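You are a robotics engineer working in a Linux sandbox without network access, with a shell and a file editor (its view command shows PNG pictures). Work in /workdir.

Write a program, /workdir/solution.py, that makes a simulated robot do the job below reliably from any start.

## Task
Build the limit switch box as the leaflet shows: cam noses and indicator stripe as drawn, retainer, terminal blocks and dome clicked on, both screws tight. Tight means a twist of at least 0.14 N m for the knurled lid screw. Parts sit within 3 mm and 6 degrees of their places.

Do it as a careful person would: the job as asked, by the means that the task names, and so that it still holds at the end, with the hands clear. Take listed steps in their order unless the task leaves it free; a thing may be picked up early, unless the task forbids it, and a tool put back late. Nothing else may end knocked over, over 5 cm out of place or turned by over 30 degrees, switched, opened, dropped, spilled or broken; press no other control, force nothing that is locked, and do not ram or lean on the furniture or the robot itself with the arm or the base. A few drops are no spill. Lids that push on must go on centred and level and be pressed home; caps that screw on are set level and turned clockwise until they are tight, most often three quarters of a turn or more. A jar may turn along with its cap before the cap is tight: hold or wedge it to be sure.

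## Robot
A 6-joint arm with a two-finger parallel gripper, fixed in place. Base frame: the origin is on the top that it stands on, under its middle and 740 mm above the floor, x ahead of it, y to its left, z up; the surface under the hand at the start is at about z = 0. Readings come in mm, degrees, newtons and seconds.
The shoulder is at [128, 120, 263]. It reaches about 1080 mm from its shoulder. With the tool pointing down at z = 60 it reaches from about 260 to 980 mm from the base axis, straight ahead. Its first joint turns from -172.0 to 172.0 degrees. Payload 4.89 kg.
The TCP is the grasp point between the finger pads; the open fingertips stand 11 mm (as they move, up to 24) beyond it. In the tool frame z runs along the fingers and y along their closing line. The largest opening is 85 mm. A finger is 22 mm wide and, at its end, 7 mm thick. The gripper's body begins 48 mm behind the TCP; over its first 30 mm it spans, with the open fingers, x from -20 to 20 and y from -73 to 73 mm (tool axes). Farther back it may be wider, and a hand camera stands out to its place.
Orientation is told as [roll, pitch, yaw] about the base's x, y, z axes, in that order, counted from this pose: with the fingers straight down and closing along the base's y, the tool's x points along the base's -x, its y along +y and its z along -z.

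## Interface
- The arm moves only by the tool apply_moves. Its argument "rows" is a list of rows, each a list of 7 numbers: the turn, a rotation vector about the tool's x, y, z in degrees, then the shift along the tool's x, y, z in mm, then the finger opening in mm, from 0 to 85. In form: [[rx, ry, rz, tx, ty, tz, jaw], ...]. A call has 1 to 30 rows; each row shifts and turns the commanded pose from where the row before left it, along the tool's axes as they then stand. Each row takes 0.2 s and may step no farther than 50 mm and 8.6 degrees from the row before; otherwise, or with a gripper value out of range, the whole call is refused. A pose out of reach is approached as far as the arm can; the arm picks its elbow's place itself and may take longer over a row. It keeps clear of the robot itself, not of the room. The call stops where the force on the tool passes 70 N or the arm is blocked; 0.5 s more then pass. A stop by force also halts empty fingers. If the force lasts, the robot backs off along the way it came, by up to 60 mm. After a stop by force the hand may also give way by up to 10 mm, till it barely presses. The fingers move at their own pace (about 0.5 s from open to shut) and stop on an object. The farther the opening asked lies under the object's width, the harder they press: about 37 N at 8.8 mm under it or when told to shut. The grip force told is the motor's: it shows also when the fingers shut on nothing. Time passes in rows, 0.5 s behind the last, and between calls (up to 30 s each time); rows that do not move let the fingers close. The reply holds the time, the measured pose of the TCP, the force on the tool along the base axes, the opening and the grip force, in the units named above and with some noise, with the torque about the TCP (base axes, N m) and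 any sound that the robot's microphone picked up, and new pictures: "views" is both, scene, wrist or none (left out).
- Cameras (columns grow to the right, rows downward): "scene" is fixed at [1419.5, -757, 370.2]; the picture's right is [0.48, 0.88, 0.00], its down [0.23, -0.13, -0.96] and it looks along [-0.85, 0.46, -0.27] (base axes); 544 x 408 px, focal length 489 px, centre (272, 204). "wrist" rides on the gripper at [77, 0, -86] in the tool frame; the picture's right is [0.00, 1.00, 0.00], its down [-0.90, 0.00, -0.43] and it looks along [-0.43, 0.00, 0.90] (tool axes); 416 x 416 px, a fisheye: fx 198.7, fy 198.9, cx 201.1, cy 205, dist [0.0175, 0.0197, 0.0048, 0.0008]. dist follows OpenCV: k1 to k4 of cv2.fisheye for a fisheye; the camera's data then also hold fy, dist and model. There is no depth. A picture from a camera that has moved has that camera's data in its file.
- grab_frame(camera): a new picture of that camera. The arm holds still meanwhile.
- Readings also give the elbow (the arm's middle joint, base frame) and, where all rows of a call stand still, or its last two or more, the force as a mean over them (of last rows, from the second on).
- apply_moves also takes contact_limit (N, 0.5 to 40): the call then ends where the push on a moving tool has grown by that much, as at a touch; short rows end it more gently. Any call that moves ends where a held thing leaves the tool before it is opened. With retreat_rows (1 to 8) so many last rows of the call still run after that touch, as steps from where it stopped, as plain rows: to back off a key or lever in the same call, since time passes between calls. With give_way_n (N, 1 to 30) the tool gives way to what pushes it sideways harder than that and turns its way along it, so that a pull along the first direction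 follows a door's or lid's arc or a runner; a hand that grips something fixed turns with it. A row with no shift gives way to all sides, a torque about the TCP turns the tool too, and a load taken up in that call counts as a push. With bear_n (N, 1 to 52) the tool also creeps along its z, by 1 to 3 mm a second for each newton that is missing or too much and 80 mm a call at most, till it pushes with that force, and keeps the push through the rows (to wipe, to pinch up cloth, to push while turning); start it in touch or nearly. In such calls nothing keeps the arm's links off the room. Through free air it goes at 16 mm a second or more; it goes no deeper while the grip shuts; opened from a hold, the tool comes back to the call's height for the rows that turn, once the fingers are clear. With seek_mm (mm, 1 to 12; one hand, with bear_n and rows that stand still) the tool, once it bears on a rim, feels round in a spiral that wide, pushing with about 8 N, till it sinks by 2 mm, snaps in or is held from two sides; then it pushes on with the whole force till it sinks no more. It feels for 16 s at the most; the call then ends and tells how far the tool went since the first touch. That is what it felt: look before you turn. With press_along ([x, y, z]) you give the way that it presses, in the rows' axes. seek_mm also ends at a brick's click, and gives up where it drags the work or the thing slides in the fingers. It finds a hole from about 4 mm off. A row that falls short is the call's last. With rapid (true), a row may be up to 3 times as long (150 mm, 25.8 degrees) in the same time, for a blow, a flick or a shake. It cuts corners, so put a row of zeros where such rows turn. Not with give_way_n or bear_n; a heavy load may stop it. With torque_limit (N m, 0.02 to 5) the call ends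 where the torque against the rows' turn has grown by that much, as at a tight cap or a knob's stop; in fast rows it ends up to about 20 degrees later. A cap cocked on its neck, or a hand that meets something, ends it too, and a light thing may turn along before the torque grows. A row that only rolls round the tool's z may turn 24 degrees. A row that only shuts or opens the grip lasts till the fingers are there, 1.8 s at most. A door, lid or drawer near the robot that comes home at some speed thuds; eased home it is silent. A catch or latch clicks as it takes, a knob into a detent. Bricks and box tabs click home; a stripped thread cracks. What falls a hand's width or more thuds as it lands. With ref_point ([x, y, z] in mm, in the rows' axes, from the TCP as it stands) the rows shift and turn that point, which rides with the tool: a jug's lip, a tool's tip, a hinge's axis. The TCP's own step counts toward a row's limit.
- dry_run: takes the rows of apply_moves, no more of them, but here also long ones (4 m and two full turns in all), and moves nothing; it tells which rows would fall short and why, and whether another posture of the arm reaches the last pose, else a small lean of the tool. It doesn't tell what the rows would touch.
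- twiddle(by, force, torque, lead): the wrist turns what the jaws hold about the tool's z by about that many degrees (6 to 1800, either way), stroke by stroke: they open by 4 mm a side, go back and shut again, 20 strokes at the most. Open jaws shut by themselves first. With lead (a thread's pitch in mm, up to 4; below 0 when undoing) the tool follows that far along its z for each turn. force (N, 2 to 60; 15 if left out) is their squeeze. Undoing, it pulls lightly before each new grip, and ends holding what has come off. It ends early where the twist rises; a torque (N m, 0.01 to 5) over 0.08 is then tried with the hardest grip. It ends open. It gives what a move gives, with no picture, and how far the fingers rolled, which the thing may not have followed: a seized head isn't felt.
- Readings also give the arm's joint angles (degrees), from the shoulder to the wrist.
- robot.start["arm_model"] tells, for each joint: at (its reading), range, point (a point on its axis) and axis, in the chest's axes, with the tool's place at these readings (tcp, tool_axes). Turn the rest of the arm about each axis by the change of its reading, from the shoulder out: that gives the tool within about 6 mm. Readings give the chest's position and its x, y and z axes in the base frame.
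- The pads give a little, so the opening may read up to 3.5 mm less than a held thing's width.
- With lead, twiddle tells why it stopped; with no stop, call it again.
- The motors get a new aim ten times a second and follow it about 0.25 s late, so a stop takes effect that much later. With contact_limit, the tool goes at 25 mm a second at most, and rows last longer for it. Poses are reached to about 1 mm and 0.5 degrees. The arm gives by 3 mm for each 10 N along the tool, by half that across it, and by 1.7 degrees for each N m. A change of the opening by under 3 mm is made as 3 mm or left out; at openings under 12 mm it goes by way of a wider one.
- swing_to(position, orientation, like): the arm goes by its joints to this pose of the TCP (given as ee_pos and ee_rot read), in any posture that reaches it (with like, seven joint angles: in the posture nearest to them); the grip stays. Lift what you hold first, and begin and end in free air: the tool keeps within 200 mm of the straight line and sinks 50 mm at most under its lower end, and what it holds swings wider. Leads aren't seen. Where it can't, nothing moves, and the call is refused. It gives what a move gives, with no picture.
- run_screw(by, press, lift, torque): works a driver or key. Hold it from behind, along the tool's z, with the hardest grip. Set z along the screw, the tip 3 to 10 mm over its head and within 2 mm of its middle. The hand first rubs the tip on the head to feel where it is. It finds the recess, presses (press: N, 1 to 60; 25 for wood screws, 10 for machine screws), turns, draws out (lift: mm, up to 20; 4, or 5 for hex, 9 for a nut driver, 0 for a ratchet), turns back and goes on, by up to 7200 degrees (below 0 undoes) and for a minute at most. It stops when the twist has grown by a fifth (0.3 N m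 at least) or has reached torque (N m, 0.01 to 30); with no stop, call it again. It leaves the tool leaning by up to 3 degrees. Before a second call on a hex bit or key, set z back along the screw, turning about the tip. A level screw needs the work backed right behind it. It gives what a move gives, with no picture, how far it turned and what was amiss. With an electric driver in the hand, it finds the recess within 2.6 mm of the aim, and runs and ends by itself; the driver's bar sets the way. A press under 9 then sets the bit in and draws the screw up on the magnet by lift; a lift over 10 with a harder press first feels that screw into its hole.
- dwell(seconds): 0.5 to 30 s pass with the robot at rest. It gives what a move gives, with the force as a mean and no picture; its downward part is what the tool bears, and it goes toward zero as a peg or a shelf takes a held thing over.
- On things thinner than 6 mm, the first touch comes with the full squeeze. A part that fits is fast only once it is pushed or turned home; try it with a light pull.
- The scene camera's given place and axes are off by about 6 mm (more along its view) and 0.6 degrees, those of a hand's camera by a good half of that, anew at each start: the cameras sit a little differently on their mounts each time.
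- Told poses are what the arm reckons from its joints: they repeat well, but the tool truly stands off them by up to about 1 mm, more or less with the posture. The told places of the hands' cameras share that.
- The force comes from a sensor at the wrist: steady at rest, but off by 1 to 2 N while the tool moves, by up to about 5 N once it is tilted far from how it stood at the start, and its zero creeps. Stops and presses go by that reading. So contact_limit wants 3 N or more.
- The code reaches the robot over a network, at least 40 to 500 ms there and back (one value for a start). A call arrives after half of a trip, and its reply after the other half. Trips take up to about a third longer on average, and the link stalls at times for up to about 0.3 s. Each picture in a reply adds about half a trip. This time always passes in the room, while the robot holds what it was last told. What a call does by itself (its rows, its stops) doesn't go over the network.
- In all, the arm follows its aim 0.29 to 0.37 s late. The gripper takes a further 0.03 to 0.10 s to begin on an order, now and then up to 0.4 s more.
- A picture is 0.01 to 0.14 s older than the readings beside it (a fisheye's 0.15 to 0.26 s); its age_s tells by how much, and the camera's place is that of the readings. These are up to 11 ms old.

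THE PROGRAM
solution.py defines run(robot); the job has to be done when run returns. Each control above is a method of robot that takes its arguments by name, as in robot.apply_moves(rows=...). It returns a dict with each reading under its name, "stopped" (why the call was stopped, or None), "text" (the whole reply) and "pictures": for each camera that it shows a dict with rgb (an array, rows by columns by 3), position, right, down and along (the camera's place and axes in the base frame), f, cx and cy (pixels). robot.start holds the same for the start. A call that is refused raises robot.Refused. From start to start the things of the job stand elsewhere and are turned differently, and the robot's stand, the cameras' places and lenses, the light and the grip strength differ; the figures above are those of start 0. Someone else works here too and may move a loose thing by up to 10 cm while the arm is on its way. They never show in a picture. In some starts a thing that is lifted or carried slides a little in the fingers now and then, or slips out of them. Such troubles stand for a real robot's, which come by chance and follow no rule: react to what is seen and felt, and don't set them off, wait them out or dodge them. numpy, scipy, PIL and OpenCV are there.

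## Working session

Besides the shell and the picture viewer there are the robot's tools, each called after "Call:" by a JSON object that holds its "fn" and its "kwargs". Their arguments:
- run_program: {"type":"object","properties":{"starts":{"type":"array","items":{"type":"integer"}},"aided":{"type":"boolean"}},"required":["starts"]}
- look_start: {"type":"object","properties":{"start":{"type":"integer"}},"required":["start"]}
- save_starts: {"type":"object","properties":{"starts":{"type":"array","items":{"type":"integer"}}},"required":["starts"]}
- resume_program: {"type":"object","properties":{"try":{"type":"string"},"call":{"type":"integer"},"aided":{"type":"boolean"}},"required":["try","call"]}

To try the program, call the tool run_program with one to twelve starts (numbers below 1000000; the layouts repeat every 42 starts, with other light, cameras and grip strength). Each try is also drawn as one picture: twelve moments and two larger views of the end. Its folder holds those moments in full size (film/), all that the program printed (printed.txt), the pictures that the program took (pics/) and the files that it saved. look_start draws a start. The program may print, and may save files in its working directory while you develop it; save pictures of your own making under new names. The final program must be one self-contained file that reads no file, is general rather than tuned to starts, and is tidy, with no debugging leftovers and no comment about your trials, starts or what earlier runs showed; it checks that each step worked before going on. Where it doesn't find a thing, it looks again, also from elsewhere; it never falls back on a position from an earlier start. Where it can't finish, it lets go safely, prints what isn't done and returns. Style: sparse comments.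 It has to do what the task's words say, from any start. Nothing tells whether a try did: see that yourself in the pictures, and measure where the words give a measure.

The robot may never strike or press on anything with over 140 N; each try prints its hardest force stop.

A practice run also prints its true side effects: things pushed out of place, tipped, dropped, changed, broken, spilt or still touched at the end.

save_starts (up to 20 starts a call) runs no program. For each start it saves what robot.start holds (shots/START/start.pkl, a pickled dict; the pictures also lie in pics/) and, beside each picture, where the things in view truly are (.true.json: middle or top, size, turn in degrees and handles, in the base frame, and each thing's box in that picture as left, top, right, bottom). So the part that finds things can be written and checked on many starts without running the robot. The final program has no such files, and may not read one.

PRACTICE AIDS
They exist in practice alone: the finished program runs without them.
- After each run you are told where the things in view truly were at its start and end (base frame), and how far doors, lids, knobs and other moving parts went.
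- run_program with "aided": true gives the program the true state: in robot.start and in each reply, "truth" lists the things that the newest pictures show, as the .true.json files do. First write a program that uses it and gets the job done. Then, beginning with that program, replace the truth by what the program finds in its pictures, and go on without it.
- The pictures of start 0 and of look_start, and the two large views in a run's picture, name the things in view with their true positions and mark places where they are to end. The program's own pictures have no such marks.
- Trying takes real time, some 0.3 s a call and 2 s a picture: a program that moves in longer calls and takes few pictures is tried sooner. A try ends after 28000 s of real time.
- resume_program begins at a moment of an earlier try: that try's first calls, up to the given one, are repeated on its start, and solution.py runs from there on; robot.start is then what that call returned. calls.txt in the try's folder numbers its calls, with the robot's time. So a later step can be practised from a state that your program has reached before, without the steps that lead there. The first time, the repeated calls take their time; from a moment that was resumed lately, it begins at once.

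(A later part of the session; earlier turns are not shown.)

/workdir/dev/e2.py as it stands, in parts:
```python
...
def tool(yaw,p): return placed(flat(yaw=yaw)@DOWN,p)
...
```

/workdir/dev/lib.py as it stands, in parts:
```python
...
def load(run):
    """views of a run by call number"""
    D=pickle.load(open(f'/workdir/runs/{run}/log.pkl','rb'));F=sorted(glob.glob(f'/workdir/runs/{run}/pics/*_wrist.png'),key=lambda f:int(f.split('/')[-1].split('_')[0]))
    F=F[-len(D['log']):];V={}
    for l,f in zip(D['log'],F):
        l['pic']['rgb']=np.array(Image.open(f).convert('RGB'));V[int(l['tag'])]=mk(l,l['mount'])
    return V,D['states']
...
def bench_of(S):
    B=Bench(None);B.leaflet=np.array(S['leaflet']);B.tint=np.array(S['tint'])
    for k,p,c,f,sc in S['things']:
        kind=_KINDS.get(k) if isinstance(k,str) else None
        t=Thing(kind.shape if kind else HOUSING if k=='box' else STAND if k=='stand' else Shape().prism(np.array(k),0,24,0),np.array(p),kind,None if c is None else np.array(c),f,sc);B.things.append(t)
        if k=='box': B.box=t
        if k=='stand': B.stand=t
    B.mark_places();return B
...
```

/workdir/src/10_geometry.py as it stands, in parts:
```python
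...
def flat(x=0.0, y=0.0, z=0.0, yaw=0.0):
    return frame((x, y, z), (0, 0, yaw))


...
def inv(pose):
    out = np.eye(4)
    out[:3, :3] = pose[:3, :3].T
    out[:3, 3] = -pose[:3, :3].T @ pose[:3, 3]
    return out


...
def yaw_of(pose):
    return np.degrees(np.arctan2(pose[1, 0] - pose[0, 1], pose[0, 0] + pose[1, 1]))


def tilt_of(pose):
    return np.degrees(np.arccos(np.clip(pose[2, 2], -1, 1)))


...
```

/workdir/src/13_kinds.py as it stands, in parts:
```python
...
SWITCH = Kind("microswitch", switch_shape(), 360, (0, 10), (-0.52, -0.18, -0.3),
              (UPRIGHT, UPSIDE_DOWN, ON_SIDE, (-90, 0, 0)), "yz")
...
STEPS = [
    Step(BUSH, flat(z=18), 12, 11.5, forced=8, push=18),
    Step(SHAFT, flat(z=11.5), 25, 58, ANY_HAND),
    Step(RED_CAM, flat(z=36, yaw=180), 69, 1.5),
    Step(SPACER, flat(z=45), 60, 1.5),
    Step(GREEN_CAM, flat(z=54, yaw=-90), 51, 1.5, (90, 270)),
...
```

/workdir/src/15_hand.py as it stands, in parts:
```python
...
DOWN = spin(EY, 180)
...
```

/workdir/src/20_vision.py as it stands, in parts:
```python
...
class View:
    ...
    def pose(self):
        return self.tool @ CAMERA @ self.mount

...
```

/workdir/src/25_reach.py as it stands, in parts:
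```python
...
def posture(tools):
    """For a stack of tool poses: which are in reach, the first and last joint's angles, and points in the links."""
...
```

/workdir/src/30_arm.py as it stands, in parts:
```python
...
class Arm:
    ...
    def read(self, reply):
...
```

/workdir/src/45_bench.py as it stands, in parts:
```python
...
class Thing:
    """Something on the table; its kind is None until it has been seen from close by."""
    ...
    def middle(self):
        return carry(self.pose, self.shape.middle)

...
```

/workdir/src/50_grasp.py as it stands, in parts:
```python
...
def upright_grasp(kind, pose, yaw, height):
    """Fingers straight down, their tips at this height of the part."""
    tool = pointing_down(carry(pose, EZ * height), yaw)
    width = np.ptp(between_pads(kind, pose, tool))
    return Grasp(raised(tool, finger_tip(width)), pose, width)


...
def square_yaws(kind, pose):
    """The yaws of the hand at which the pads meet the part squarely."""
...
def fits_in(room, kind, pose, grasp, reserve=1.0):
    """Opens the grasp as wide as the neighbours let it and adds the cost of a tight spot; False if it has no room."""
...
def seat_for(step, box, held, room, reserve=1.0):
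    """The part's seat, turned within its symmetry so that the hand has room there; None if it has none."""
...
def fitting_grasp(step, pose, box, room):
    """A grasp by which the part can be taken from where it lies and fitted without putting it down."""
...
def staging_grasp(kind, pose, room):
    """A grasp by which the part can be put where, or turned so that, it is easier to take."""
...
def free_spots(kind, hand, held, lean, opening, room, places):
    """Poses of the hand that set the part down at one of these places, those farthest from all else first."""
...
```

```bash
cd /workdir && cat dev/lib.py && cat src/13_kinds.py && grep -n "microswitch" -A3 runs/025_start58/printed.txt | head -60; ls runs/025_start58
```

```text
import glob,pickle,sys,json,time
sys.path.insert(0,'/workdir/dev')
from vis import mont,grid,plane
for _f in sorted(glob.glob('/workdir/src/*.py')): exec(compile(open(_f).read(),_f,'exec'))
def mk(l,mount):
    if 'tool' in l: T=l['tool']
    else:
        p=l['pic'];T=frame(p['position']);T[:3,:3]=Rotation.from_matrix(np.column_stack([p[k] for k in ('right','down','along')])).as_matrix();T=frame([.7,-.63,0])@T@inv(CAMERA)
    v=View(l['pic'],T,l['opening'],mount);v.tag=l['tag'];return v
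def crop(v,P,half,n=400):
    c=v.project(np.array([P],float))[0];s=n/(2*half)
    M=np.array([[s,0,n/2-s*c[0]],[0,s,n/2-s*c[1]]])
    return cv2.warpAffine(v.rgb.astype(np.uint8),M,(n,n),flags=cv2.INTER_CUBIC),M
def draw(v,items,P=None,mm=None,n=400,seek=False):
    P=items[0][1][:3,3] if P is None else np.array(P,float)
    mm=mm or 1.35*np.abs(items[0][0].points).max()+4
    im,M=crop(v,P,min(208,mm*200/np.linalg.norm(P-v.eye)),n)
    for it in items:
        _,px,nr,w=v.contour(it[0],it[1],it[2] if len(it)>2 else ())
        for p in px@M[:,:2].T+M[:,2]: cv2.circle(im,(int(p[0]*8),int(p[1]*8)),8,(255,0,255),-1,cv2.LINE_AA,3)
    return im
np.set_printoptions(suppress=True,precision=2,linewidth=170)
def note(*a): pass
def sketch(*a): pass
from PIL import Image
def load(run):
    """views of a run by call number"""
    D=pickle.load(open(f'/workdir/runs/{run}/log.pkl','rb'));F=sorted(glob.glob(f'/workdir/runs/{run}/pics/*_wrist.png'),key=lambda f:int(f.split('/')[-1].split('_')[0]))
    F=F[-len(D['log']):];V={}
    for l,f in zip(D['log'],F):
        l['pic']['rgb']=np.array(Image.open(f).convert('RGB'));V[int(l['tag'])]=mk(l,l['mount'])
    return V,D['states']
_KINDS={k.name:k for k in (*SMALL_KINDS,LID)}
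def bench_of(S):
    B=Bench(None);B.leaflet=np.array(S['leaflet']);B.tint=np.array(S['tint'])
    for k,p,c,f,sc in S['things']:
        kind=_KINDS.get(k) if isinstance(k,str) else None
        t=Thing(kind.shape if kind else HOUSING if k=='box' else STAND if k=='stand' else Shape().prism(np.array(k),0,24,0),np.array(p),kind,None if c is None else np.array(c),f,sc);B.things.append(t)
        if k=='box': B.box=t
        if k=='stand': B.stand=t
    B.mark_places();return B
def plan_pic(B,room,c,r=200,marks=()):
    h=room.tight;i=((np.array(c[:2])-room.CORNER)/2).astype(int);n=r//2
    im=cv2.applyColorMap(np.clip(h[i[1]-n:i[1]+n,i[0]-n:i[0]+n]*3,0,255).astype(np.uint8),cv2.COLORMAP_TURBO)[...,::-1]
    im=cv2.resize(im,(600,600),interpolation=0)
    for P in marks:
        for p in P: cv2.circle(im,tuple(((p[:2]-c[:2]+r)*300/r).astype(int).tolist()),1,(255,255,255),-1)
    return im[::-1]


UPRIGHT, UPSIDE_DOWN, ON_SIDE, ON_END = (0, 0, 0), (180, 0, 0), (90, 0, 0), (0, 90, 0)


@dataclasses.dataclass(eq=False)
class Kind:
    """A sort of part."""
    name: str
    shape: Shape
    period: float           # the turn about its axis that maps it onto itself; 0 if it is round
    held: tuple             # the heights between which the pads can hold it
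    colour: tuple           # its tones less those of the table
    rests: tuple            # the turns in which it can lie
    pinched: str = ""       # the axes along which the fingers may close; none are named if its sides are round
    lowest: float = 1.5     # how far down the fingertips may go when it is upright
    squeeze: float = 85.0   # how far under its width the fingers are told to close

    @property
    def core(self):
        return np.linspace(*self.held, 12)[:, None] * EZ

    def mismatch(self, colour):
        spread = np.array([0.16, 0.05, 0.07]) + 0.13 * np.abs(self.colour)
        return np.linalg.norm((colour - np.array(self.colour)) / spread)

    def resting(self, turn):
        """The poses, with the middle over the origin, in which it may lie with this turn."""
        pose = frame(turn=turn)
        pose[:3, 3] = -np.r_[carry(pose, self.shape.middle)[:2], carry(pose, self.shape.points)[:, 2].min()]
        period = self.period if abs(pose[2, 2]) > 0.99 else 360
        step = 6 if np.ptp(carry(pose, self.shape.points)[:, :2], axis=0).max() > 50 else 10
        return [flat(yaw=yaw) @ pose for yaw in np.arange(0, period or 1, step)]


STEEL = (0.15, -0.14, -0.25)
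BUSH = Kind("bush", bush_shape(), 0, (11, 18), (-0.14, -0.29, -0.84), (UPRIGHT, UPSIDE_DOWN, (74, 0, 0)))
SHAFT = Kind("shaft", shaft_shape(), 180, (58, 81), STEEL, (ON_SIDE,), lowest=58)
RED_CAM = Kind("red cam", cam_shape(), 360, (0, 9), (-0.3, -0.85, -0.98), (UPRIGHT, ON_SIDE), "yz")
GREEN_CAM = Kind("green cam", cam_shape(), 360, (0, 9), (-0.34, 0.44, -0.04), (UPRIGHT, ON_SIDE), "yz")
SPACER = Kind("spacer", spacer_shape(), 0, (0, 9), (-0.71, -0.1, -0.16), (UPRIGHT, ON_SIDE))
SWITCH = Kind("microswitch", switch_shape(), 360, (0, 10), (-0.52, -0.18, -0.3),
              (UPRIGHT, UPSIDE_DOWN, ON_SIDE, (-90, 0, 0)), "yz")
INSULATOR = Kind("insulator", plate_shape(18, 8), 180, (0, 8), (0.5, -0.18, -0.34), (UPRIGHT, ON_SIDE, ON_END), "xyz")
RETAINER = Kind("retainer", retainer_shape(), 180, (0, 11), (0.06, -0.56, -0.98),
                (UPRIGHT, UPSIDE_DOWN, ON_SIDE, ON_END), "xyz")
BLUE_BLOCK, YELLOW_BLOCK, GREY_BLOCK = (
    Kind(f"{name} terminal block", block_shape(), 180, (6, 20), colour, (ON_SIDE, UPRIGHT, ON_END, UPSIDE_DOWN), "xyz")
    for name, colour in (("blue", (-0.12, 0.14, 0.5)), ("yellow", (0.16, -0.23, -1.02)),
                         ("grey", (0.03, -0.14, -0.24))))
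LID = Kind("lid", lid_shape(), 180, (46, 55), (0.45, -0.16, -0.3), (UPRIGHT,), lowest=47)
SCREW = Kind("lid screw", screw_shape(), 0, (55, 67), STEEL,
             ((83.3, 0, 0), (93, 0, 0), (74, 0, 0), UPSIDE_DOWN), lowest=53)
DRUM = Kind("indicator drum", drum_shape(), 180, (0, 16), (0.07, -0.23, -1.04), (UPRIGHT, UPSIDE_DOWN, ON_SIDE))
DOME = Kind("dome", dome_shape(), 0, (6, 25), (0.33, -0.12, -0.24), (UPRIGHT, ON_SIDE), squeeze=5)
SMALL_KINDS = (BUSH, SHAFT, RED_CAM, GREEN_CAM, SPACER, SWITCH, INSULATOR, RETAINER, BLUE_BLOCK, YELLOW_BLOCK,
               GREY_BLOCK, SCREW, DRUM, DOME)
HOUSING, STAND, LOADED_STAND = housing_shape(), stand_shape(False), stand_shape(True)
SHAFT_IN_STAND = flat(z=4)


@dataclasses.dataclass(eq=False)
class Step:
    """One part of the leaflet's plan; places are in the box frame."""
    kind: Kind
    seat: np.ndarray
    entry: float             # how far over its seat it first meets something
    tips: float              # the fingertips' height on the part
    hands: tuple = (0, 180)  # the yaws of the hand for which there is room at the seat
    forced: float = 0.0      # the last stretch, which takes pressing or turning
    clicks: bool = False
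    push: float = 8.0        # how hard it can be pushed without sliding in the fingers


ANY_HAND = tuple(range(0, 360, 30))
STEPS = [
    Step(BUSH, flat(z=18), 12, 11.5, forced=8, push=18),
    Step(SHAFT, flat(z=11.5), 25, 58, ANY_HAND),
    Step(RED_CAM, flat(z=36, yaw=180), 69, 1.5),
    Step(SPACER, flat(z=45), 60, 1.5),
    Step(GREEN_CAM, flat(z=54, yaw=-90), 51, 1.5, (90, 270)),
    Step(SWITCH, flat(-40, 0, 35), 33, 1.5),
    Step(INSULATOR, flat(-40, 0, 45), 23, 1.5),
    Step(SWITCH, flat(-40, 0, 53), 15, 1.5),
    Step(RETAINER, flat(-40, 0, 63), 5, 1.5, (0, 90, 180, 270), 3, True, 18),
    Step(BLUE_BLOCK, flat(38, 0, 25), 5, 9, (0, 180), 3, True, 18),
    Step(YELLOW_BLOCK, flat(38, -22, 25), 5, 14.5, (90, 270), 3, True, 18),
    Step(GREY_BLOCK, flat(38, 22, 25), 5, 14.5, (90, 270), 3, True, 18),
    Step(LID, flat(z=34), 32, 47, ANY_HAND),
    Step(SCREW, flat(-72, 0, 25), 55, 59.5, ANY_HAND, 5),
    Step(SCREW, flat(72, 0, 25), 55, 59.5, ANY_HAND, 5),
    Step(DRUM, flat(z=93.3), 12, 3, ANY_HAND),
    Step(DOME, flat(z=89), 23, 10, ANY_HAND, 3, True),
]
1:Trouble: the microswitch can't be brought into a pose in which it can be taken.
2:Not fitted: microswitch, insulator, microswitch, retainer, blue terminal block, yellow terminal block, grey terminal block, lid, lid screw, lid screw, indicator drum, dome
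3-calls 418 pics 115 real 869 cpu 110 done 5 mishaps 3
calls.txt
film
film.png
log.pkl
pics
printed.txt
solution.py
trace.txt
```

```bash
cd /workdir && tail -50 runs/025_start58/trace.txt | cut -c1-150; cat > /tmp/t58.py <<'E'
exec(open('/workdir/dev/lib.py').read())
D=pickle.load(open('/workdir/runs/025_start58/log.pkl','rb'));S=D['states'][5];b=bench_of(S)
step=STEPS[5]
for th in [t for t in b.things if t.kind is SWITCH]:
    room=b.room(th);print(th.pose[:3,3],yaw_of(th.pose),tilt_of(th.pose))
    g=fitting_grasp(step,th.pose,b.box.pose,room);print(g and g.cost)
    for y in square_yaws(SWITCH,th.pose):
        gg=upright_grasp(SWITCH,th.pose,y,step.tips);p=posture(gg.tool[None]);
        seat=b.box.pose@step.seat;t=seat@inv(gg.held);q=posture(t[None])
        print(round(y),p[0],p[2],'seat',q[0],q[2],seat_for(step,b.box.pose,gg.held,room) is not None,fits_in(room,SWITCH,th.pose,gg))
E
python3 /tmp/t58.py
```

```text
381 pic 108
# 381 pre 0.59 0.59 [ 0.1 -0.1 -0.3]
382 apply_m {n:4, j:48} t=881.4 p=[207.5, -726.5, 53.7] r=[0.1, 0.0, -100.7] F=[-0.02, -0.18, 0.41] T=[0.0, 0.01, 0.02] o=48.1 g=0.0 
383 apply_m {contact_limit:6, n:8, j:48} t=883.8 p=[207.3, -726.2, 25.8] r=[0.1, 0.0, -100.7] F=[0.17, 0.03, 0.09] T=[0.0, 0.02, 0.02] o=48.1 g=0.0 
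384 apply_m {n:3, j:0} t=885.4 p=[207.3, -726.3, 26.1] r=[0.1, 0.0, -100.7] F=[0.04, -0.05, 0.32] T=[0.03, 0.01, 0.02] o=34.0 g=50.5 
# 384 closed 33.9 34.0 50.5
385 apply_m {n:5, j:0} t=887.2 p=[207.2, -726.3, 56.2] r=[0.1, 0.0, -100.7] F=[-0.2, 0.44, -0.05] T=[-0.04, -0.04, 0.0] o=34.0 g=50.5 
386 apply_m {n:6, j:0} t=889.4 p=[206.8, -726.1, 60.0] r=[0.1, 0.0, -100.2] F=[-0.02, 0.08, 0.08] T=[-0.01, 0.01, 0.02] o=34.0 g=50.7 
387 apply_m {contact_limit:4, n:8, j:0} t=892.1 p=[207.0, -726.3, 25.8] r=[0.1, 0.0, -100.2] F=[-0.5, 0.1, 1.0] T=[-0.03, -0.05, 0.03] o=34.0 g=50.5 s
388 apply_m {n:3, j:44} t=893.8 p=[207.0, -726.2, 25.7] r=[0.1, 0.0, -100.2] F=[-0.46, 0.31, 0.62] T=[-0.05, -0.05, 0.03] o=44.1 g=0.1 
389 apply_m {n:5, j:44} t=895.6 p=[206.5, -726.2, 70.5] r=[0.1, 0.0, -100.2] F=[-0.34, 0.4, -0.05] T=[-0.06, -0.05, 0.0] o=44.1 g=0.0 
390 apply_m {n:6, j:85} t=897.9 p=[200.4, -764.0, 82.3] r=[0.2, -14.9, -100.2] F=[-0.84, -0.13, -0.45] T=[-0.09, -0.09, 0.02] o=85.3 g=0.0 
391 pic 109
392 apply_m {n:19, j:85} t=902.9 p=[179.3, -706.1, 81.8] r=[-0.1, -14.8, 139.7] F=[-0.22, -0.36, 0.61] T=[0.05, -0.03, -0.03] o=85.3 g=0.0 
393 pic 110
# 393 examine [ 206.6 -729.2    2.9] {microswi:(0.57 0.57)}
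# 393 found microswitch [ 207.  -726.    -1.5] -99 0 0.57
# 393 staging 41 0 0 48
394 apply_m {n:20, j:48} t=912.0 p=[207.0, -726.0, 66.0] r=[0.0, -0.1, -99.8] F=[-0.41, -0.07, 0.16] T=[-0.02, -0.05, 0.01] o=48.3 g=0.0 
395 pic 111
# 395 pre 0.6 0.57 [-0.1 -0.1 -0.4]
396 apply_m {n:4, j:48} t=914.1 p=[207.7, -725.6, 54.0] r=[0.0, -0.1, -99.8] F=[0.04, -0.16, 0.34] T=[0.04, 0.01, 0.01] o=48.3 g=0.0 
397 apply_m {contact_limit:6, n:8, j:48} t=916.6 p=[207.2, -726.0, 26.0] r=[0.0, -0.1, -99.8] F=[-0.78, 0.03, 0.6] T=[-0.01, -0.09, 0.02] o=48.3 g=0.0
398 apply_m {n:3, j:0} t=918.2 p=[207.1, -726.0, 26.1] r=[0.0, -0.1, -99.9] F=[-0.5, 0.05, 0.82] T=[0.01, -0.04, 0.02] o=34.0 g=50.0 
# 398 closed 33.9 34.0 50.0
399 apply_m {n:5, j:0} t=920.2 p=[206.9, -726.1, 55.8] r=[0.0, -0.1, -99.9] F=[-0.01, 0.4, -0.27] T=[-0.05, -0.02, -0.01] o=34.0 g=50.3 
400 apply_m {n:6, j:0} t=922.3 p=[207.1, -725.4, 59.6] r=[0.4, 0.0, -100.4] F=[-0.13, -0.3, 0.26] T=[0.03, 0.02, 0.01] o=34.0 g=50.2 
401 apply_m {contact_limit:4, n:7, j:0} t=924.9 p=[207.2, -725.8, 26.0] r=[0.3, 0.0, -100.4] F=[-0.5, 0.5, 1.0] T=[-0.06, -0.09, 0.01] o=34.0 g=50.7 s
402 apply_m {n:3, j:44} t=926.5 p=[207.1, -725.8, 26.0] r=[0.4, 0.0, -100.5] F=[-0.6, 0.49, 0.84] T=[-0.07, -0.07, 0.01] o=44.1 g=0.1 
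403 apply_m {n:5, j:44} t=928.3 p=[206.9, -725.9, 71.1] r=[0.4, 0.0, -100.5] F=[-0.16, 0.27, -0.21] T=[-0.02, 0.0, -0.01] o=44.1 g=0.2 
404 apply_m {n:6, j:85} t=930.6 p=[200.9, -764.2, 82.6] r=[0.0, -14.8, -100.4] F=[-1.11, 0.13, -0.14] T=[-0.15, -0.16, 0.04] o=85.3 g=0.2 
405 pic 112
406 apply_m {n:19, j:85} t=935.6 p=[179.6, -705.5, 81.7] r=[-0.3, -14.9, 139.7] F=[0.34, 0.07, 0.48] T=[0.0, 0.03, -0.01] o=85.3 g=0.1 
407 pic 113
# 407 examine [ 206.8 -728.8    3.1] {microswi:(0.6 0.6)}
# 407 found microswitch [ 207.2 -725.7   -1.3] -100 0 0.6
# 407 staging 41 0 0 48
408 apply_m {n:19, j:48} t=944.6 p=[206.6, -726.2, 66.4] r=[0.2, -0.1, -100.5] F=[-0.12, 0.1, 0.57] T=[-0.01, 0.0, 0.02] o=48.1 g=0.1 
409 pic 114
# 409 pre 0.57 0.6 [-0.2 -0.1 -0.3]
410 apply_m {n:4, j:48} t=946.7 p=[207.5, -725.6, 54.7] r=[0.2, -0.1, -100.5] F=[-0.54, -0.1, 0.35] T=[0.03, -0.07, 0.01] o=48.1 g=0.0 
411 apply_m {contact_limit:6, n:8, j:48} t=949.1 p=[207.5, -725.7, 26.6] r=[0.2, -0.1, -100.5] F=[-0.13, -0.1, 0.67] T=[-0.01, -0.02, 0.02] o=48.1 g=0
412 apply_m {n:3, j:0} t=950.7 p=[207.5, -725.7, 26.2] r=[0.2, -0.1, -100.5] F=[-0.11, 0.14, 0.7] T=[-0.02, 0.0, 0.02] o=34.0 g=50.1 
# 412 closed 33.9 34.0 50.1
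413 apply_m {n:5, j:0} t=952.5 p=[207.6, -725.8, 55.4] r=[0.2, -0.1, -100.5] F=[-0.3, -0.1, 0.25] T=[0.05, -0.03, 0.0] o=34.0 g=49.7 
414 apply_m {n:6, j:0} t=954.7 p=[207.4, -726.2, 59.7] r=[0.2, -0.1, -100.5] F=[-0.07, 0.17, -0.25] T=[-0.04, 0.0, 0.0] o=34.0 g=50.8 
415 apply_m {contact_limit:4, n:8, j:0} t=957.4 p=[207.6, -726.5, 25.7] r=[0.2, -0.1, -100.5] F=[-0.1, 0.2, 1.4] T=[-0.04, -0.02, 0.02] o=34.0 g=51.1 
416 apply_m {n:3, j:44} t=959.0 p=[207.6, -726.5, 25.7] r=[0.2, -0.1, -100.5] F=[-0.15, 0.29, 0.88] T=[-0.02, -0.02, 0.02] o=44.1 g=0.1 
417 apply_m {n:5, j:44} t=960.8 p=[207.4, -726.1, 70.8] r=[0.2, -0.1, -100.5] F=[-0.27, 0.21, 0.39] T=[0.01, -0.06, -0.01] o=44.1 g=0.1 
418 apply_m {n:10, j:44} t=963.7 p=[206.8, -725.6, 219.9] r=[0.2, -0.1, -100.5] F=[-0.13, 0.26, -0.15] T=[-0.05, -0.04, -0.01] o=44.1 g=0.0 
```

```bash
cd /workdir && cat > /tmp/t58.py <<'E'
exec(open('/workdir/dev/lib.py').read())
D=pickle.load(open('/workdir/runs/025_start58/log.pkl','rb'));S=D['states'][5];b=bench_of(S)
step=STEPS[5]
th=Thing(SWITCH.shape,flat(207,-726,0,-100),SWITCH);b.things=[t for t in b.things if np.linalg.norm(t.middle[:2]-[207,-726])>30]+[th]
room=b.room(th);print(b.box.pose[:3,3],yaw_of(b.box.pose))
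g=fitting_grasp(step,th.pose,b.box.pose,room);print(g and g.cost)
for y in square_yaws(SWITCH,th.pose):
    gg=upright_grasp(SWITCH,th.pose,y,step.tips);p=posture(gg.tool[None]);
    seat=b.box.pose@step.seat;t=seat@inv(gg.held);q=posture(t[None])
    print(round(y),p[0],p[2],'seat',q[0],q[2],seat_for(step,b.box.pose,gg.held,room) is not None,fits_in(room,SWITCH,th.pose,gg))
h=staging_grasp(SWITCH,th.pose,room);print(h.cost,yaw_of(h.tool@DOWN))
T=list(itertools.islice(free_spots(SWITCH,h.tool,h.held,0,44,room,b.places),150))
for t in T[:24]:
    p=t@h.held
    print(t[:3,3],round(yaw_of(t@DOWN)),posture(t[None])[2],round(tilt_of(p)),fitting_grasp(step,p,b.box.pose,room) is not None)
E
python3 /tmp/t58.py; grep -n "^# .*\(found\|staging\|fitting\|MISHAP\)" runs/025_start58/trace.txt | tail -32
```

```text
[ 330.59 -499.56   -1.34] -89.85888169304371
0.5512079349804048
-100 [ True] [11.02] seat [ True] [15.79] True True
80 [False] [-168.98] seat [ True] [-164.21] False False
15.84848484848484 -100.0
[ 207.13 -726.04   24.79] -100 [11.03] 0 True
[ 205.76 -725.94   24.79] -80 [-9.07] 0 True
[ 208.38 -726.61   24.79] -120 [31.13] 0 True
[ 209.36 -727.56   24.79] -140 [51.21] 0 True
[ 204.44 -726.31   24.79] -60 [-29.18] 0 True
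[ 209.96 -728.8    24.79] -160 [71.25] 0 True
[ 207.09 -711.04   24.79] -100 [11.05] 0 True
[ 205.72 -710.94   24.79] -80 [-9.06] 0 True
[ 208.34 -711.61   24.79] -120 [31.15] 0 True
[ 204.4  -711.31   24.79] -60 [-29.16] 0 True
[ 209.32 -712.56   24.79] -140 [51.23] 0 True
[ 209.92 -713.8    24.79] -160 [71.28] 0 True
[ 222.13 -726.01   24.79] -100 [12.21] 0 True
[ 220.76 -725.9    24.79] -80 [-7.9] 0 True
[ 223.38 -726.57   24.79] -120 [32.31] 0 True
[ 219.44 -726.28   24.79] -60 [-28.] 0 True
[ 224.36 -727.53   24.79] -140 [52.38] 0 True
[ 218.33 -727.08   24.79] -40 [-48.09] 0 True
[ 222.17 -741.01   24.79] -100 [12.17] 0 True
[ 220.8  -740.9    24.79] -80 [-7.94] 0 True
[ 223.42 -741.57   24.79] -120 [32.26] 0 True
[ 219.48 -741.28   24.79] -60 [-28.04] 0 True
[ 224.4  -742.53   24.79] -140 [52.34] 0 True
[ 218.36 -742.08   24.79] -40 [-48.13] 0 True
270:# 192 staging 45 0 0 37
288:# 206 found green cam [ 205.6 -729.6   -1.1] 101 0 0.72
289:# 206 fitting 0 0 0 37
325:# 230 found microswitch [ 342.7 -213.7   -1.4] -23 0 0.63
326:# 230 staging 41 0 0 48
344:# 244 found microswitch [ 204.9 -726.6   -1.2] -60 0 0.59
345:# 244 staging 41 0 0 48
363:# 258 found microswitch [ 204.1 -726.5   -1.2] -60 0 0.57
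364:# 258 fitting 1 0 0 48
379:# 267 MISHAP the microswitch has slid in the fingers
389:# 275 found microswitch [ 207.1 -728.1   -1.2] -99 0 0.57
390:# 275 fitting 1 0 0 48
405:# 284 MISHAP the microswitch has slid in the fingers
415:# 292 found microswitch [ 205.8 -730.5   -1.2] -100 0 0.57
416:# 292 fitting 1 0 0 48
431:# 301 MISHAP the microswitch has slid in the fingers
441:# 309 found microswitch [ 206.6 -728.4   -1.4] -100 0 0.58
442:# 309 staging 41 0 0 48
460:# 323 found microswitch [ 207.1 -726.3   -1.4] -100 0 0.59
461:# 323 staging 41 0 0 48
479:# 337 found microswitch [ 207.2 -725.6   -1.6] -100 0 0.6
480:# 337 staging 41 0 0 48
498:# 351 found microswitch [ 206.8 -726.3   -1.4] -100 0 0.59
499:# 351 staging 41 0 0 48
517:# 365 found microswitch [ 206.6 -726.3   -1.5] -100 0 0.6
518:# 365 staging 41 0 0 48
536:# 379 found microswitch [ 207.4 -726.2   -1.6] -100 0 0.59
537:# 379 staging 41 0 0 48
555:# 393 found microswitch [ 207.  -726.    -1.5] -99 0 0.57
556:# 393 staging 41 0 0 48
574:# 407 found microswitch [ 207.2 -725.7   -1.3] -100 0 0.6
575:# 407 staging 41 0 0 48
```

```bash
cd /workdir && sed -n 363,445p runs/025_start58/trace.txt | cut -c1-135 | sed 's/ T=\[[^]]*\]//'
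```

```text
# 258 found microswitch [ 204.1 -726.5   -1.2] -60 0 0.57
# 258 fitting 1 0 0 48
259 apply_m {n:19, j:48} t=594.8 p=[204.3, -726.5, 63.6] r=[-0.1, 0.1, -60.0] F=[-0.31, 0.12, -0.08] o=48.3 g=0.1 
260 pic 78
# 260 pre 0.61 0.57 [-0.  -0.2 -0.2]
261 apply_m {n:4, j:48} t=597.0 p=[204.4, -726.2, 51.6] r=[-0.1, 0.1, -60.0] F=[-0.16, 0.06, -0.06] o=48.3 g=0.0
262 apply_m {contact_limit:6, n:8, j:48} t=599.4 p=[204.2, -726.4, 23.3] r=[-0.1, 0.1, -60.0] F=[-0.21, 0.14, 0.68] T=[-0.05, 0.0, 0.02
263 apply_m {n:3, j:0} t=601.0 p=[204.1, -726.4, 23.5] r=[-0.1, 0.1, -60.0] F=[-0.13, 0.11, 0.96] o=34.0 g=50.8 
# 263 closed 33.9 34.0 50.8
264 pic 79
# 264 hold 1 0.5 [0.4 0.1 0. ] [-0.  -0.  -0.2]
265 apply_m {n:5, j:0} t=603.3 p=[204.1, -726.4, 62.7] r=[-0.1, 0.1, -60.0] F=[-0.35, 0.31, -0.39] o=34.0 g=50.
266 apply_m {n:14, j:0} t=607.0 p=[330.0, -459.6, 99.3] r=[-0.1, 0.0, -90.2] F=[-0.11, -0.23, -0.25] o=34.0 g=50
267 pic 80
# 267 hold 1 0.16 [0.1 0.  0. ] [0. 0. 0.]
# 267 hold 29 0.34 [1.6 0.2 0. ] [ 0.  -0.5  0.4]
# 267 MISHAP the microswitch has slid in the fingers
268 apply_m {n:14, j:0} t=611.2 p=[207.1, -727.9, 56.1] r=[0.2, 0.1, -99.9] F=[-0.51, -0.01, -0.19] o=34.0 g=50.
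269 apply_m {contact_limit:4, n:7, j:0} t=613.5 p=[207.0, -728.0, 27.1] r=[0.2, 0.1, -100.0] F=[-0.3, -0.5, 1.0] 
270 apply_m {n:3, j:44} t=615.1 p=[207.0, -728.0, 27.0] r=[0.2, 0.1, -100.0] F=[-0.65, -0.35, 0.48] o=44.1 g=0.0 
271 apply_m {n:5, j:44} t=617.0 p=[207.1, -727.9, 72.0] r=[0.2, 0.1, -100.0] F=[-0.01, 0.22, -0.27] o=44.1 g=0.0 
272 apply_m {n:6, j:85} t=619.3 p=[200.6, -764.2, 86.5] r=[0.0, -14.8, -99.9] F=[-0.79, -0.27, -0.3] o=84.8 g=0.
273 pic 81
274 apply_m {n:19, j:85} t=624.3 p=[179.1, -706.1, 86.2] r=[-0.3, -14.8, 140.2] F=[-0.13, 0.19, 0.22] o=84.8 g=0
275 pic 82
# 275 examine [ 207.1 -728.9    7.4] {microswi:(0.57 0.57)}
# 275 found microswitch [ 207.1 -728.1   -1.2] -99 0 0.57
# 275 fitting 1 0 0 48
276 apply_m {n:20, j:48} t=633.8 p=[206.8, -727.2, 63.8] r=[0.0, 0.1, -99.4] F=[-0.38, -0.32, 0.47] o=48.1 g=0.1 
277 pic 83
# 277 pre 0.58 0.57 [ 0.2 -0.2 -0.4]
278 apply_m {n:4, j:48} t=635.8 p=[207.0, -727.7, 51.7] r=[0.0, 0.1, -99.4] F=[-0.21, 0.02, 0.35] o=48.1 g=0.1 
279 apply_m {contact_limit:6, n:8, j:48} t=638.3 p=[207.2, -727.8, 23.6] r=[0.0, 0.1, -99.4] F=[-0.35, -0.23, 0.74] T=[0.03, -0.08, 0.0
280 apply_m {n:3, j:0} t=639.9 p=[207.1, -727.8, 23.6] r=[0.0, 0.1, -99.4] F=[-0.35, -0.27, 0.87] o=34.0 g=51.0 
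# 280 closed 33.9 34.0 51.0
281 pic 84
# 281 hold 1 0.52 [0.7 0.2 0. ] [ 0.  -0.  -0.2]
282 apply_m {n:5, j:0} t=642.1 p=[207.0, -728.1, 63.3] r=[0.0, 0.1, -99.4] F=[-0.31, -0.16, -0.21] o=34.0 g=50.3
283 apply_m {n:14, j:0} t=645.8 p=[329.8, -459.7, 100.0] r=[0.3, 0.2, -90.0] F=[-0.36, -0.35, 0.11] o=34.0 g=50.9
284 pic 85
# 284 hold 1 0.14 [0.  0.1 0. ] [-0.   0.  -0.5]
# 284 hold 29 0.32 [4.  0.1 0. ] [ 0.  -0.2  0.5]
# 284 MISHAP the microswitch has slid in the fingers
285 apply_m {n:14, j:0} t=650.0 p=[206.0, -730.3, 56.7] r=[0.0, 0.1, -100.0] F=[-0.36, -0.17, -0.07] o=34.0 g=50
286 apply_m {contact_limit:4, n:7, j:0} t=652.3 p=[205.7, -730.5, 28.5] r=[0.0, 0.0, -100.0] F=[-0.5, -0.6, 1.0] 
287 apply_m {n:3, j:44} t=654.1 p=[205.7, -730.4, 28.5] r=[0.0, 0.0, -100.0] F=[-0.24, -0.45, 0.45] o=44.1 g=0.0 
288 apply_m {n:5, j:44} t=655.9 p=[205.9, -730.0, 73.4] r=[0.0, 0.0, -100.0] F=[-0.82, 0.28, -0.02] o=44.1 g=0.0 
289 apply_m {n:6, j:85} t=658.2 p=[199.7, -764.4, 87.9] r=[0.1, -14.8, -100.0] F=[-0.6, -0.21, -0.29] o=85.3 g=0
290 pic 86
291 apply_m {n:19, j:85} t=663.2 p=[179.5, -706.0, 88.1] r=[0.0, -14.9, 140.0] F=[-0.13, 0.02, 0.42] o=85.3 g=0.
292 pic 87
# 292 examine [ 206.4 -729.2    8.6] {microswi:(0.57 0.57)}
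# 292 found microswitch [ 205.8 -730.5   -1.2] -100 0 0.57
# 292 fitting 1 0 0 48
293 apply_m {n:19, j:48} t=672.2 p=[205.9, -729.5, 63.9] r=[0.0, -0.1, -99.8] F=[-0.45, 0.17, 0.56] o=48.1 g=0.0
294 pic 88
# 294 pre 0.6 0.57 [-0.  -0.  -0.2]
295 apply_m {n:4, j:48} t=674.3 p=[205.8, -729.7, 51.7] r=[0.0, -0.1, -99.8] F=[-0.81, -0.14, 0.51] o=48.1 g=0.0 
296 apply_m {contact_limit:6, n:8, j:48} t=676.7 p=[206.3, -729.8, 23.1] r=[0.0, -0.1, -99.8] F=[-0.82, 0.25, 0.3] T=[-0.04, -0.11, 0.0
297 apply_m {n:3, j:0} t=678.3 p=[206.3, -729.8, 23.2] r=[0.0, -0.1, -99.8] F=[-0.69, 0.48, 0.59] o=34.0 g=50.4 
# 297 closed 33.9 34.0 50.4
298 pic 89
# 298 hold 1 0.53 [0.5 0.1 0. ] [-0.  -0.   0.1]
299 apply_m {n:5, j:0} t=680.6 p=[205.7, -729.9, 63.1] r=[0.0, -0.1, -99.8] F=[-0.66, -0.13, 0.11] o=34.0 g=50.7 
300 apply_m {n:14, j:0} t=684.2 p=[330.4, -458.7, 99.6] r=[0.2, -0.2, -89.9] F=[-0.41, -0.71, 0.0] o=34.0 g=50.5 
301 pic 90
# 301 hold 1 0.2 [0.2 0.  0. ] [ 0. -0.  0.]
# 301 hold 29 0.43 [1.7 0.1 0.1] [ 0.  -1.5 -0.1]
# 301 MISHAP the microswitch has slid in the fingers
302 apply_m {n:14, j:0} t=688.5 p=[206.8, -727.9, 56.6] r=[0.2, 0.1, -100.0] F=[-0.16, -0.28, -0.11] o=34.0 g=50.
303 apply_m {contact_limit:4, n:7, j:0} t=690.9 p=[206.8, -728.4, 26.7] r=[0.2, 0.1, -100.0] F=[-0.6, -0.6, 1.6] 
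304 apply_m {n:3, j:44} t=692.5 p=[206.8, -728.5, 26.6] r=[0.2, 0.1, -100.0] F=[-0.85, -0.56, 0.61] o=44.1 g=0.0 
305 apply_m {n:5, j:44} t=694.3 p=[206.7, -728.0, 71.5] r=[0.2, 0.1, -100.0] F=[-0.23, 0.0, -0.29] o=44.1 g=0.1 
306 apply_m {n:6, j:85} t=696.7 p=[200.4, -764.4, 86.1] r=[0.0, -14.8, -100.0] F=[-1.07, -0.29, -0.26] o=84.8 g=
307 pic 91
308 apply_m {n:19, j:85} t=701.7 p=[179.3, -706.8, 85.8] r=[0.0, -15.1, 139.8] F=[0.02, -0.23, 0.42] o=84.8 g=0.1 
309 pic 92
# 309 examine [ 206.9 -729.5    7.1] {microswi:(0.58 0.58)}
# 309 found microswitch [ 206.6 -728.4   -1.4] -100 0 0.58
# 309 staging 41 0 0 48
310 apply_m {n:19, j:48} t=711.8 p=[206.2, -728.1, 66.4] r=[0.0, 0.1, -99.8] F=[-0.12, -0.08, 0.73] o=48.1 g=0.1 
311 pic 93
# 311 pre 0.58 0.58 [ 0.1 -0.  -0.3]
```

```bash
cd /workdir && cat dev/sk.py; cat dev/slides.py; python3 dev/sk.py 025_start58 264 267 284 301
```

```text
"""sk.py RUN from to: montage of sketches"""
import sys,pickle,cv2,numpy as np
sys.path.insert(0,'/workdir/dev');from vis import mont
S=pickle.load(open(f'/workdir/runs/{sys.argv[1]}/log.pkl','rb'))['sketch'];r=list(map(int,sys.argv[2:]))
S=[s for s in S if any(a<=s[0]<=b for a,b in zip(r[::2],r[1::2]))]
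mont([cv2.imdecode(np.frombuffer(s[1],np.uint8),1)[...,::-1] for s in S],6,'/workdir/v/a.jpg',[s[0] for s in S])
"""slides.py RUN...: true motion in the fingers between the two in-hand pictures"""
exec(open('/workdir/dev/lib.py').read())
for run in sys.argv[1:]:
    D=pickle.load(open(f'/workdir/runs/{run}/log.pkl','rb'));tr=open(f'/workdir/runs/{run}/trace.txt').read().split('\n')
    holds={}
    for l in tr:
        w=l.split()
        if l.startswith('#') and w[2] in('hold','MISHAP'): holds.setdefault(w[1],[]).append(' '.join(w[2:]))
    prev=None
    for l in D['log']:
        if l['tag'] not in holds or not holds[l['tag']][0].startswith('hold'): continue
        T=l['tool'];c=[(np.linalg.norm(np.array(t['centre'])-T[:3,3]),t) for t in l['truth'] if 'leaflet' not in t['name']]
        d,t=min(c,key=lambda x:x[0]);loc=carry(inv(T),t['centre']);first=sum(h.startswith('hold') for h in holds[l['tag']])==1
        if first: prev=(t['name'],loc,t.get('tilt'));continue
        c=[t for _,t in c if t['name']==prev[0]]
        if not c: print(run,l['tag'],prev[0],'unseen');continue
        t=min(c,key=lambda t:np.linalg.norm(np.array(t['centre'])-T[:3,3]));loc=carry(inv(T),t['centre'])
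        if np.abs(loc-prev[1]).max()>1.3 or any('slid' in h for h in holds[l['tag']]): print(run[4:],l['tag'],t['name'],(loc-prev[1]).round(1),'tilt',t.get('tilt'),' | '.join(holds[l['tag']]))
```

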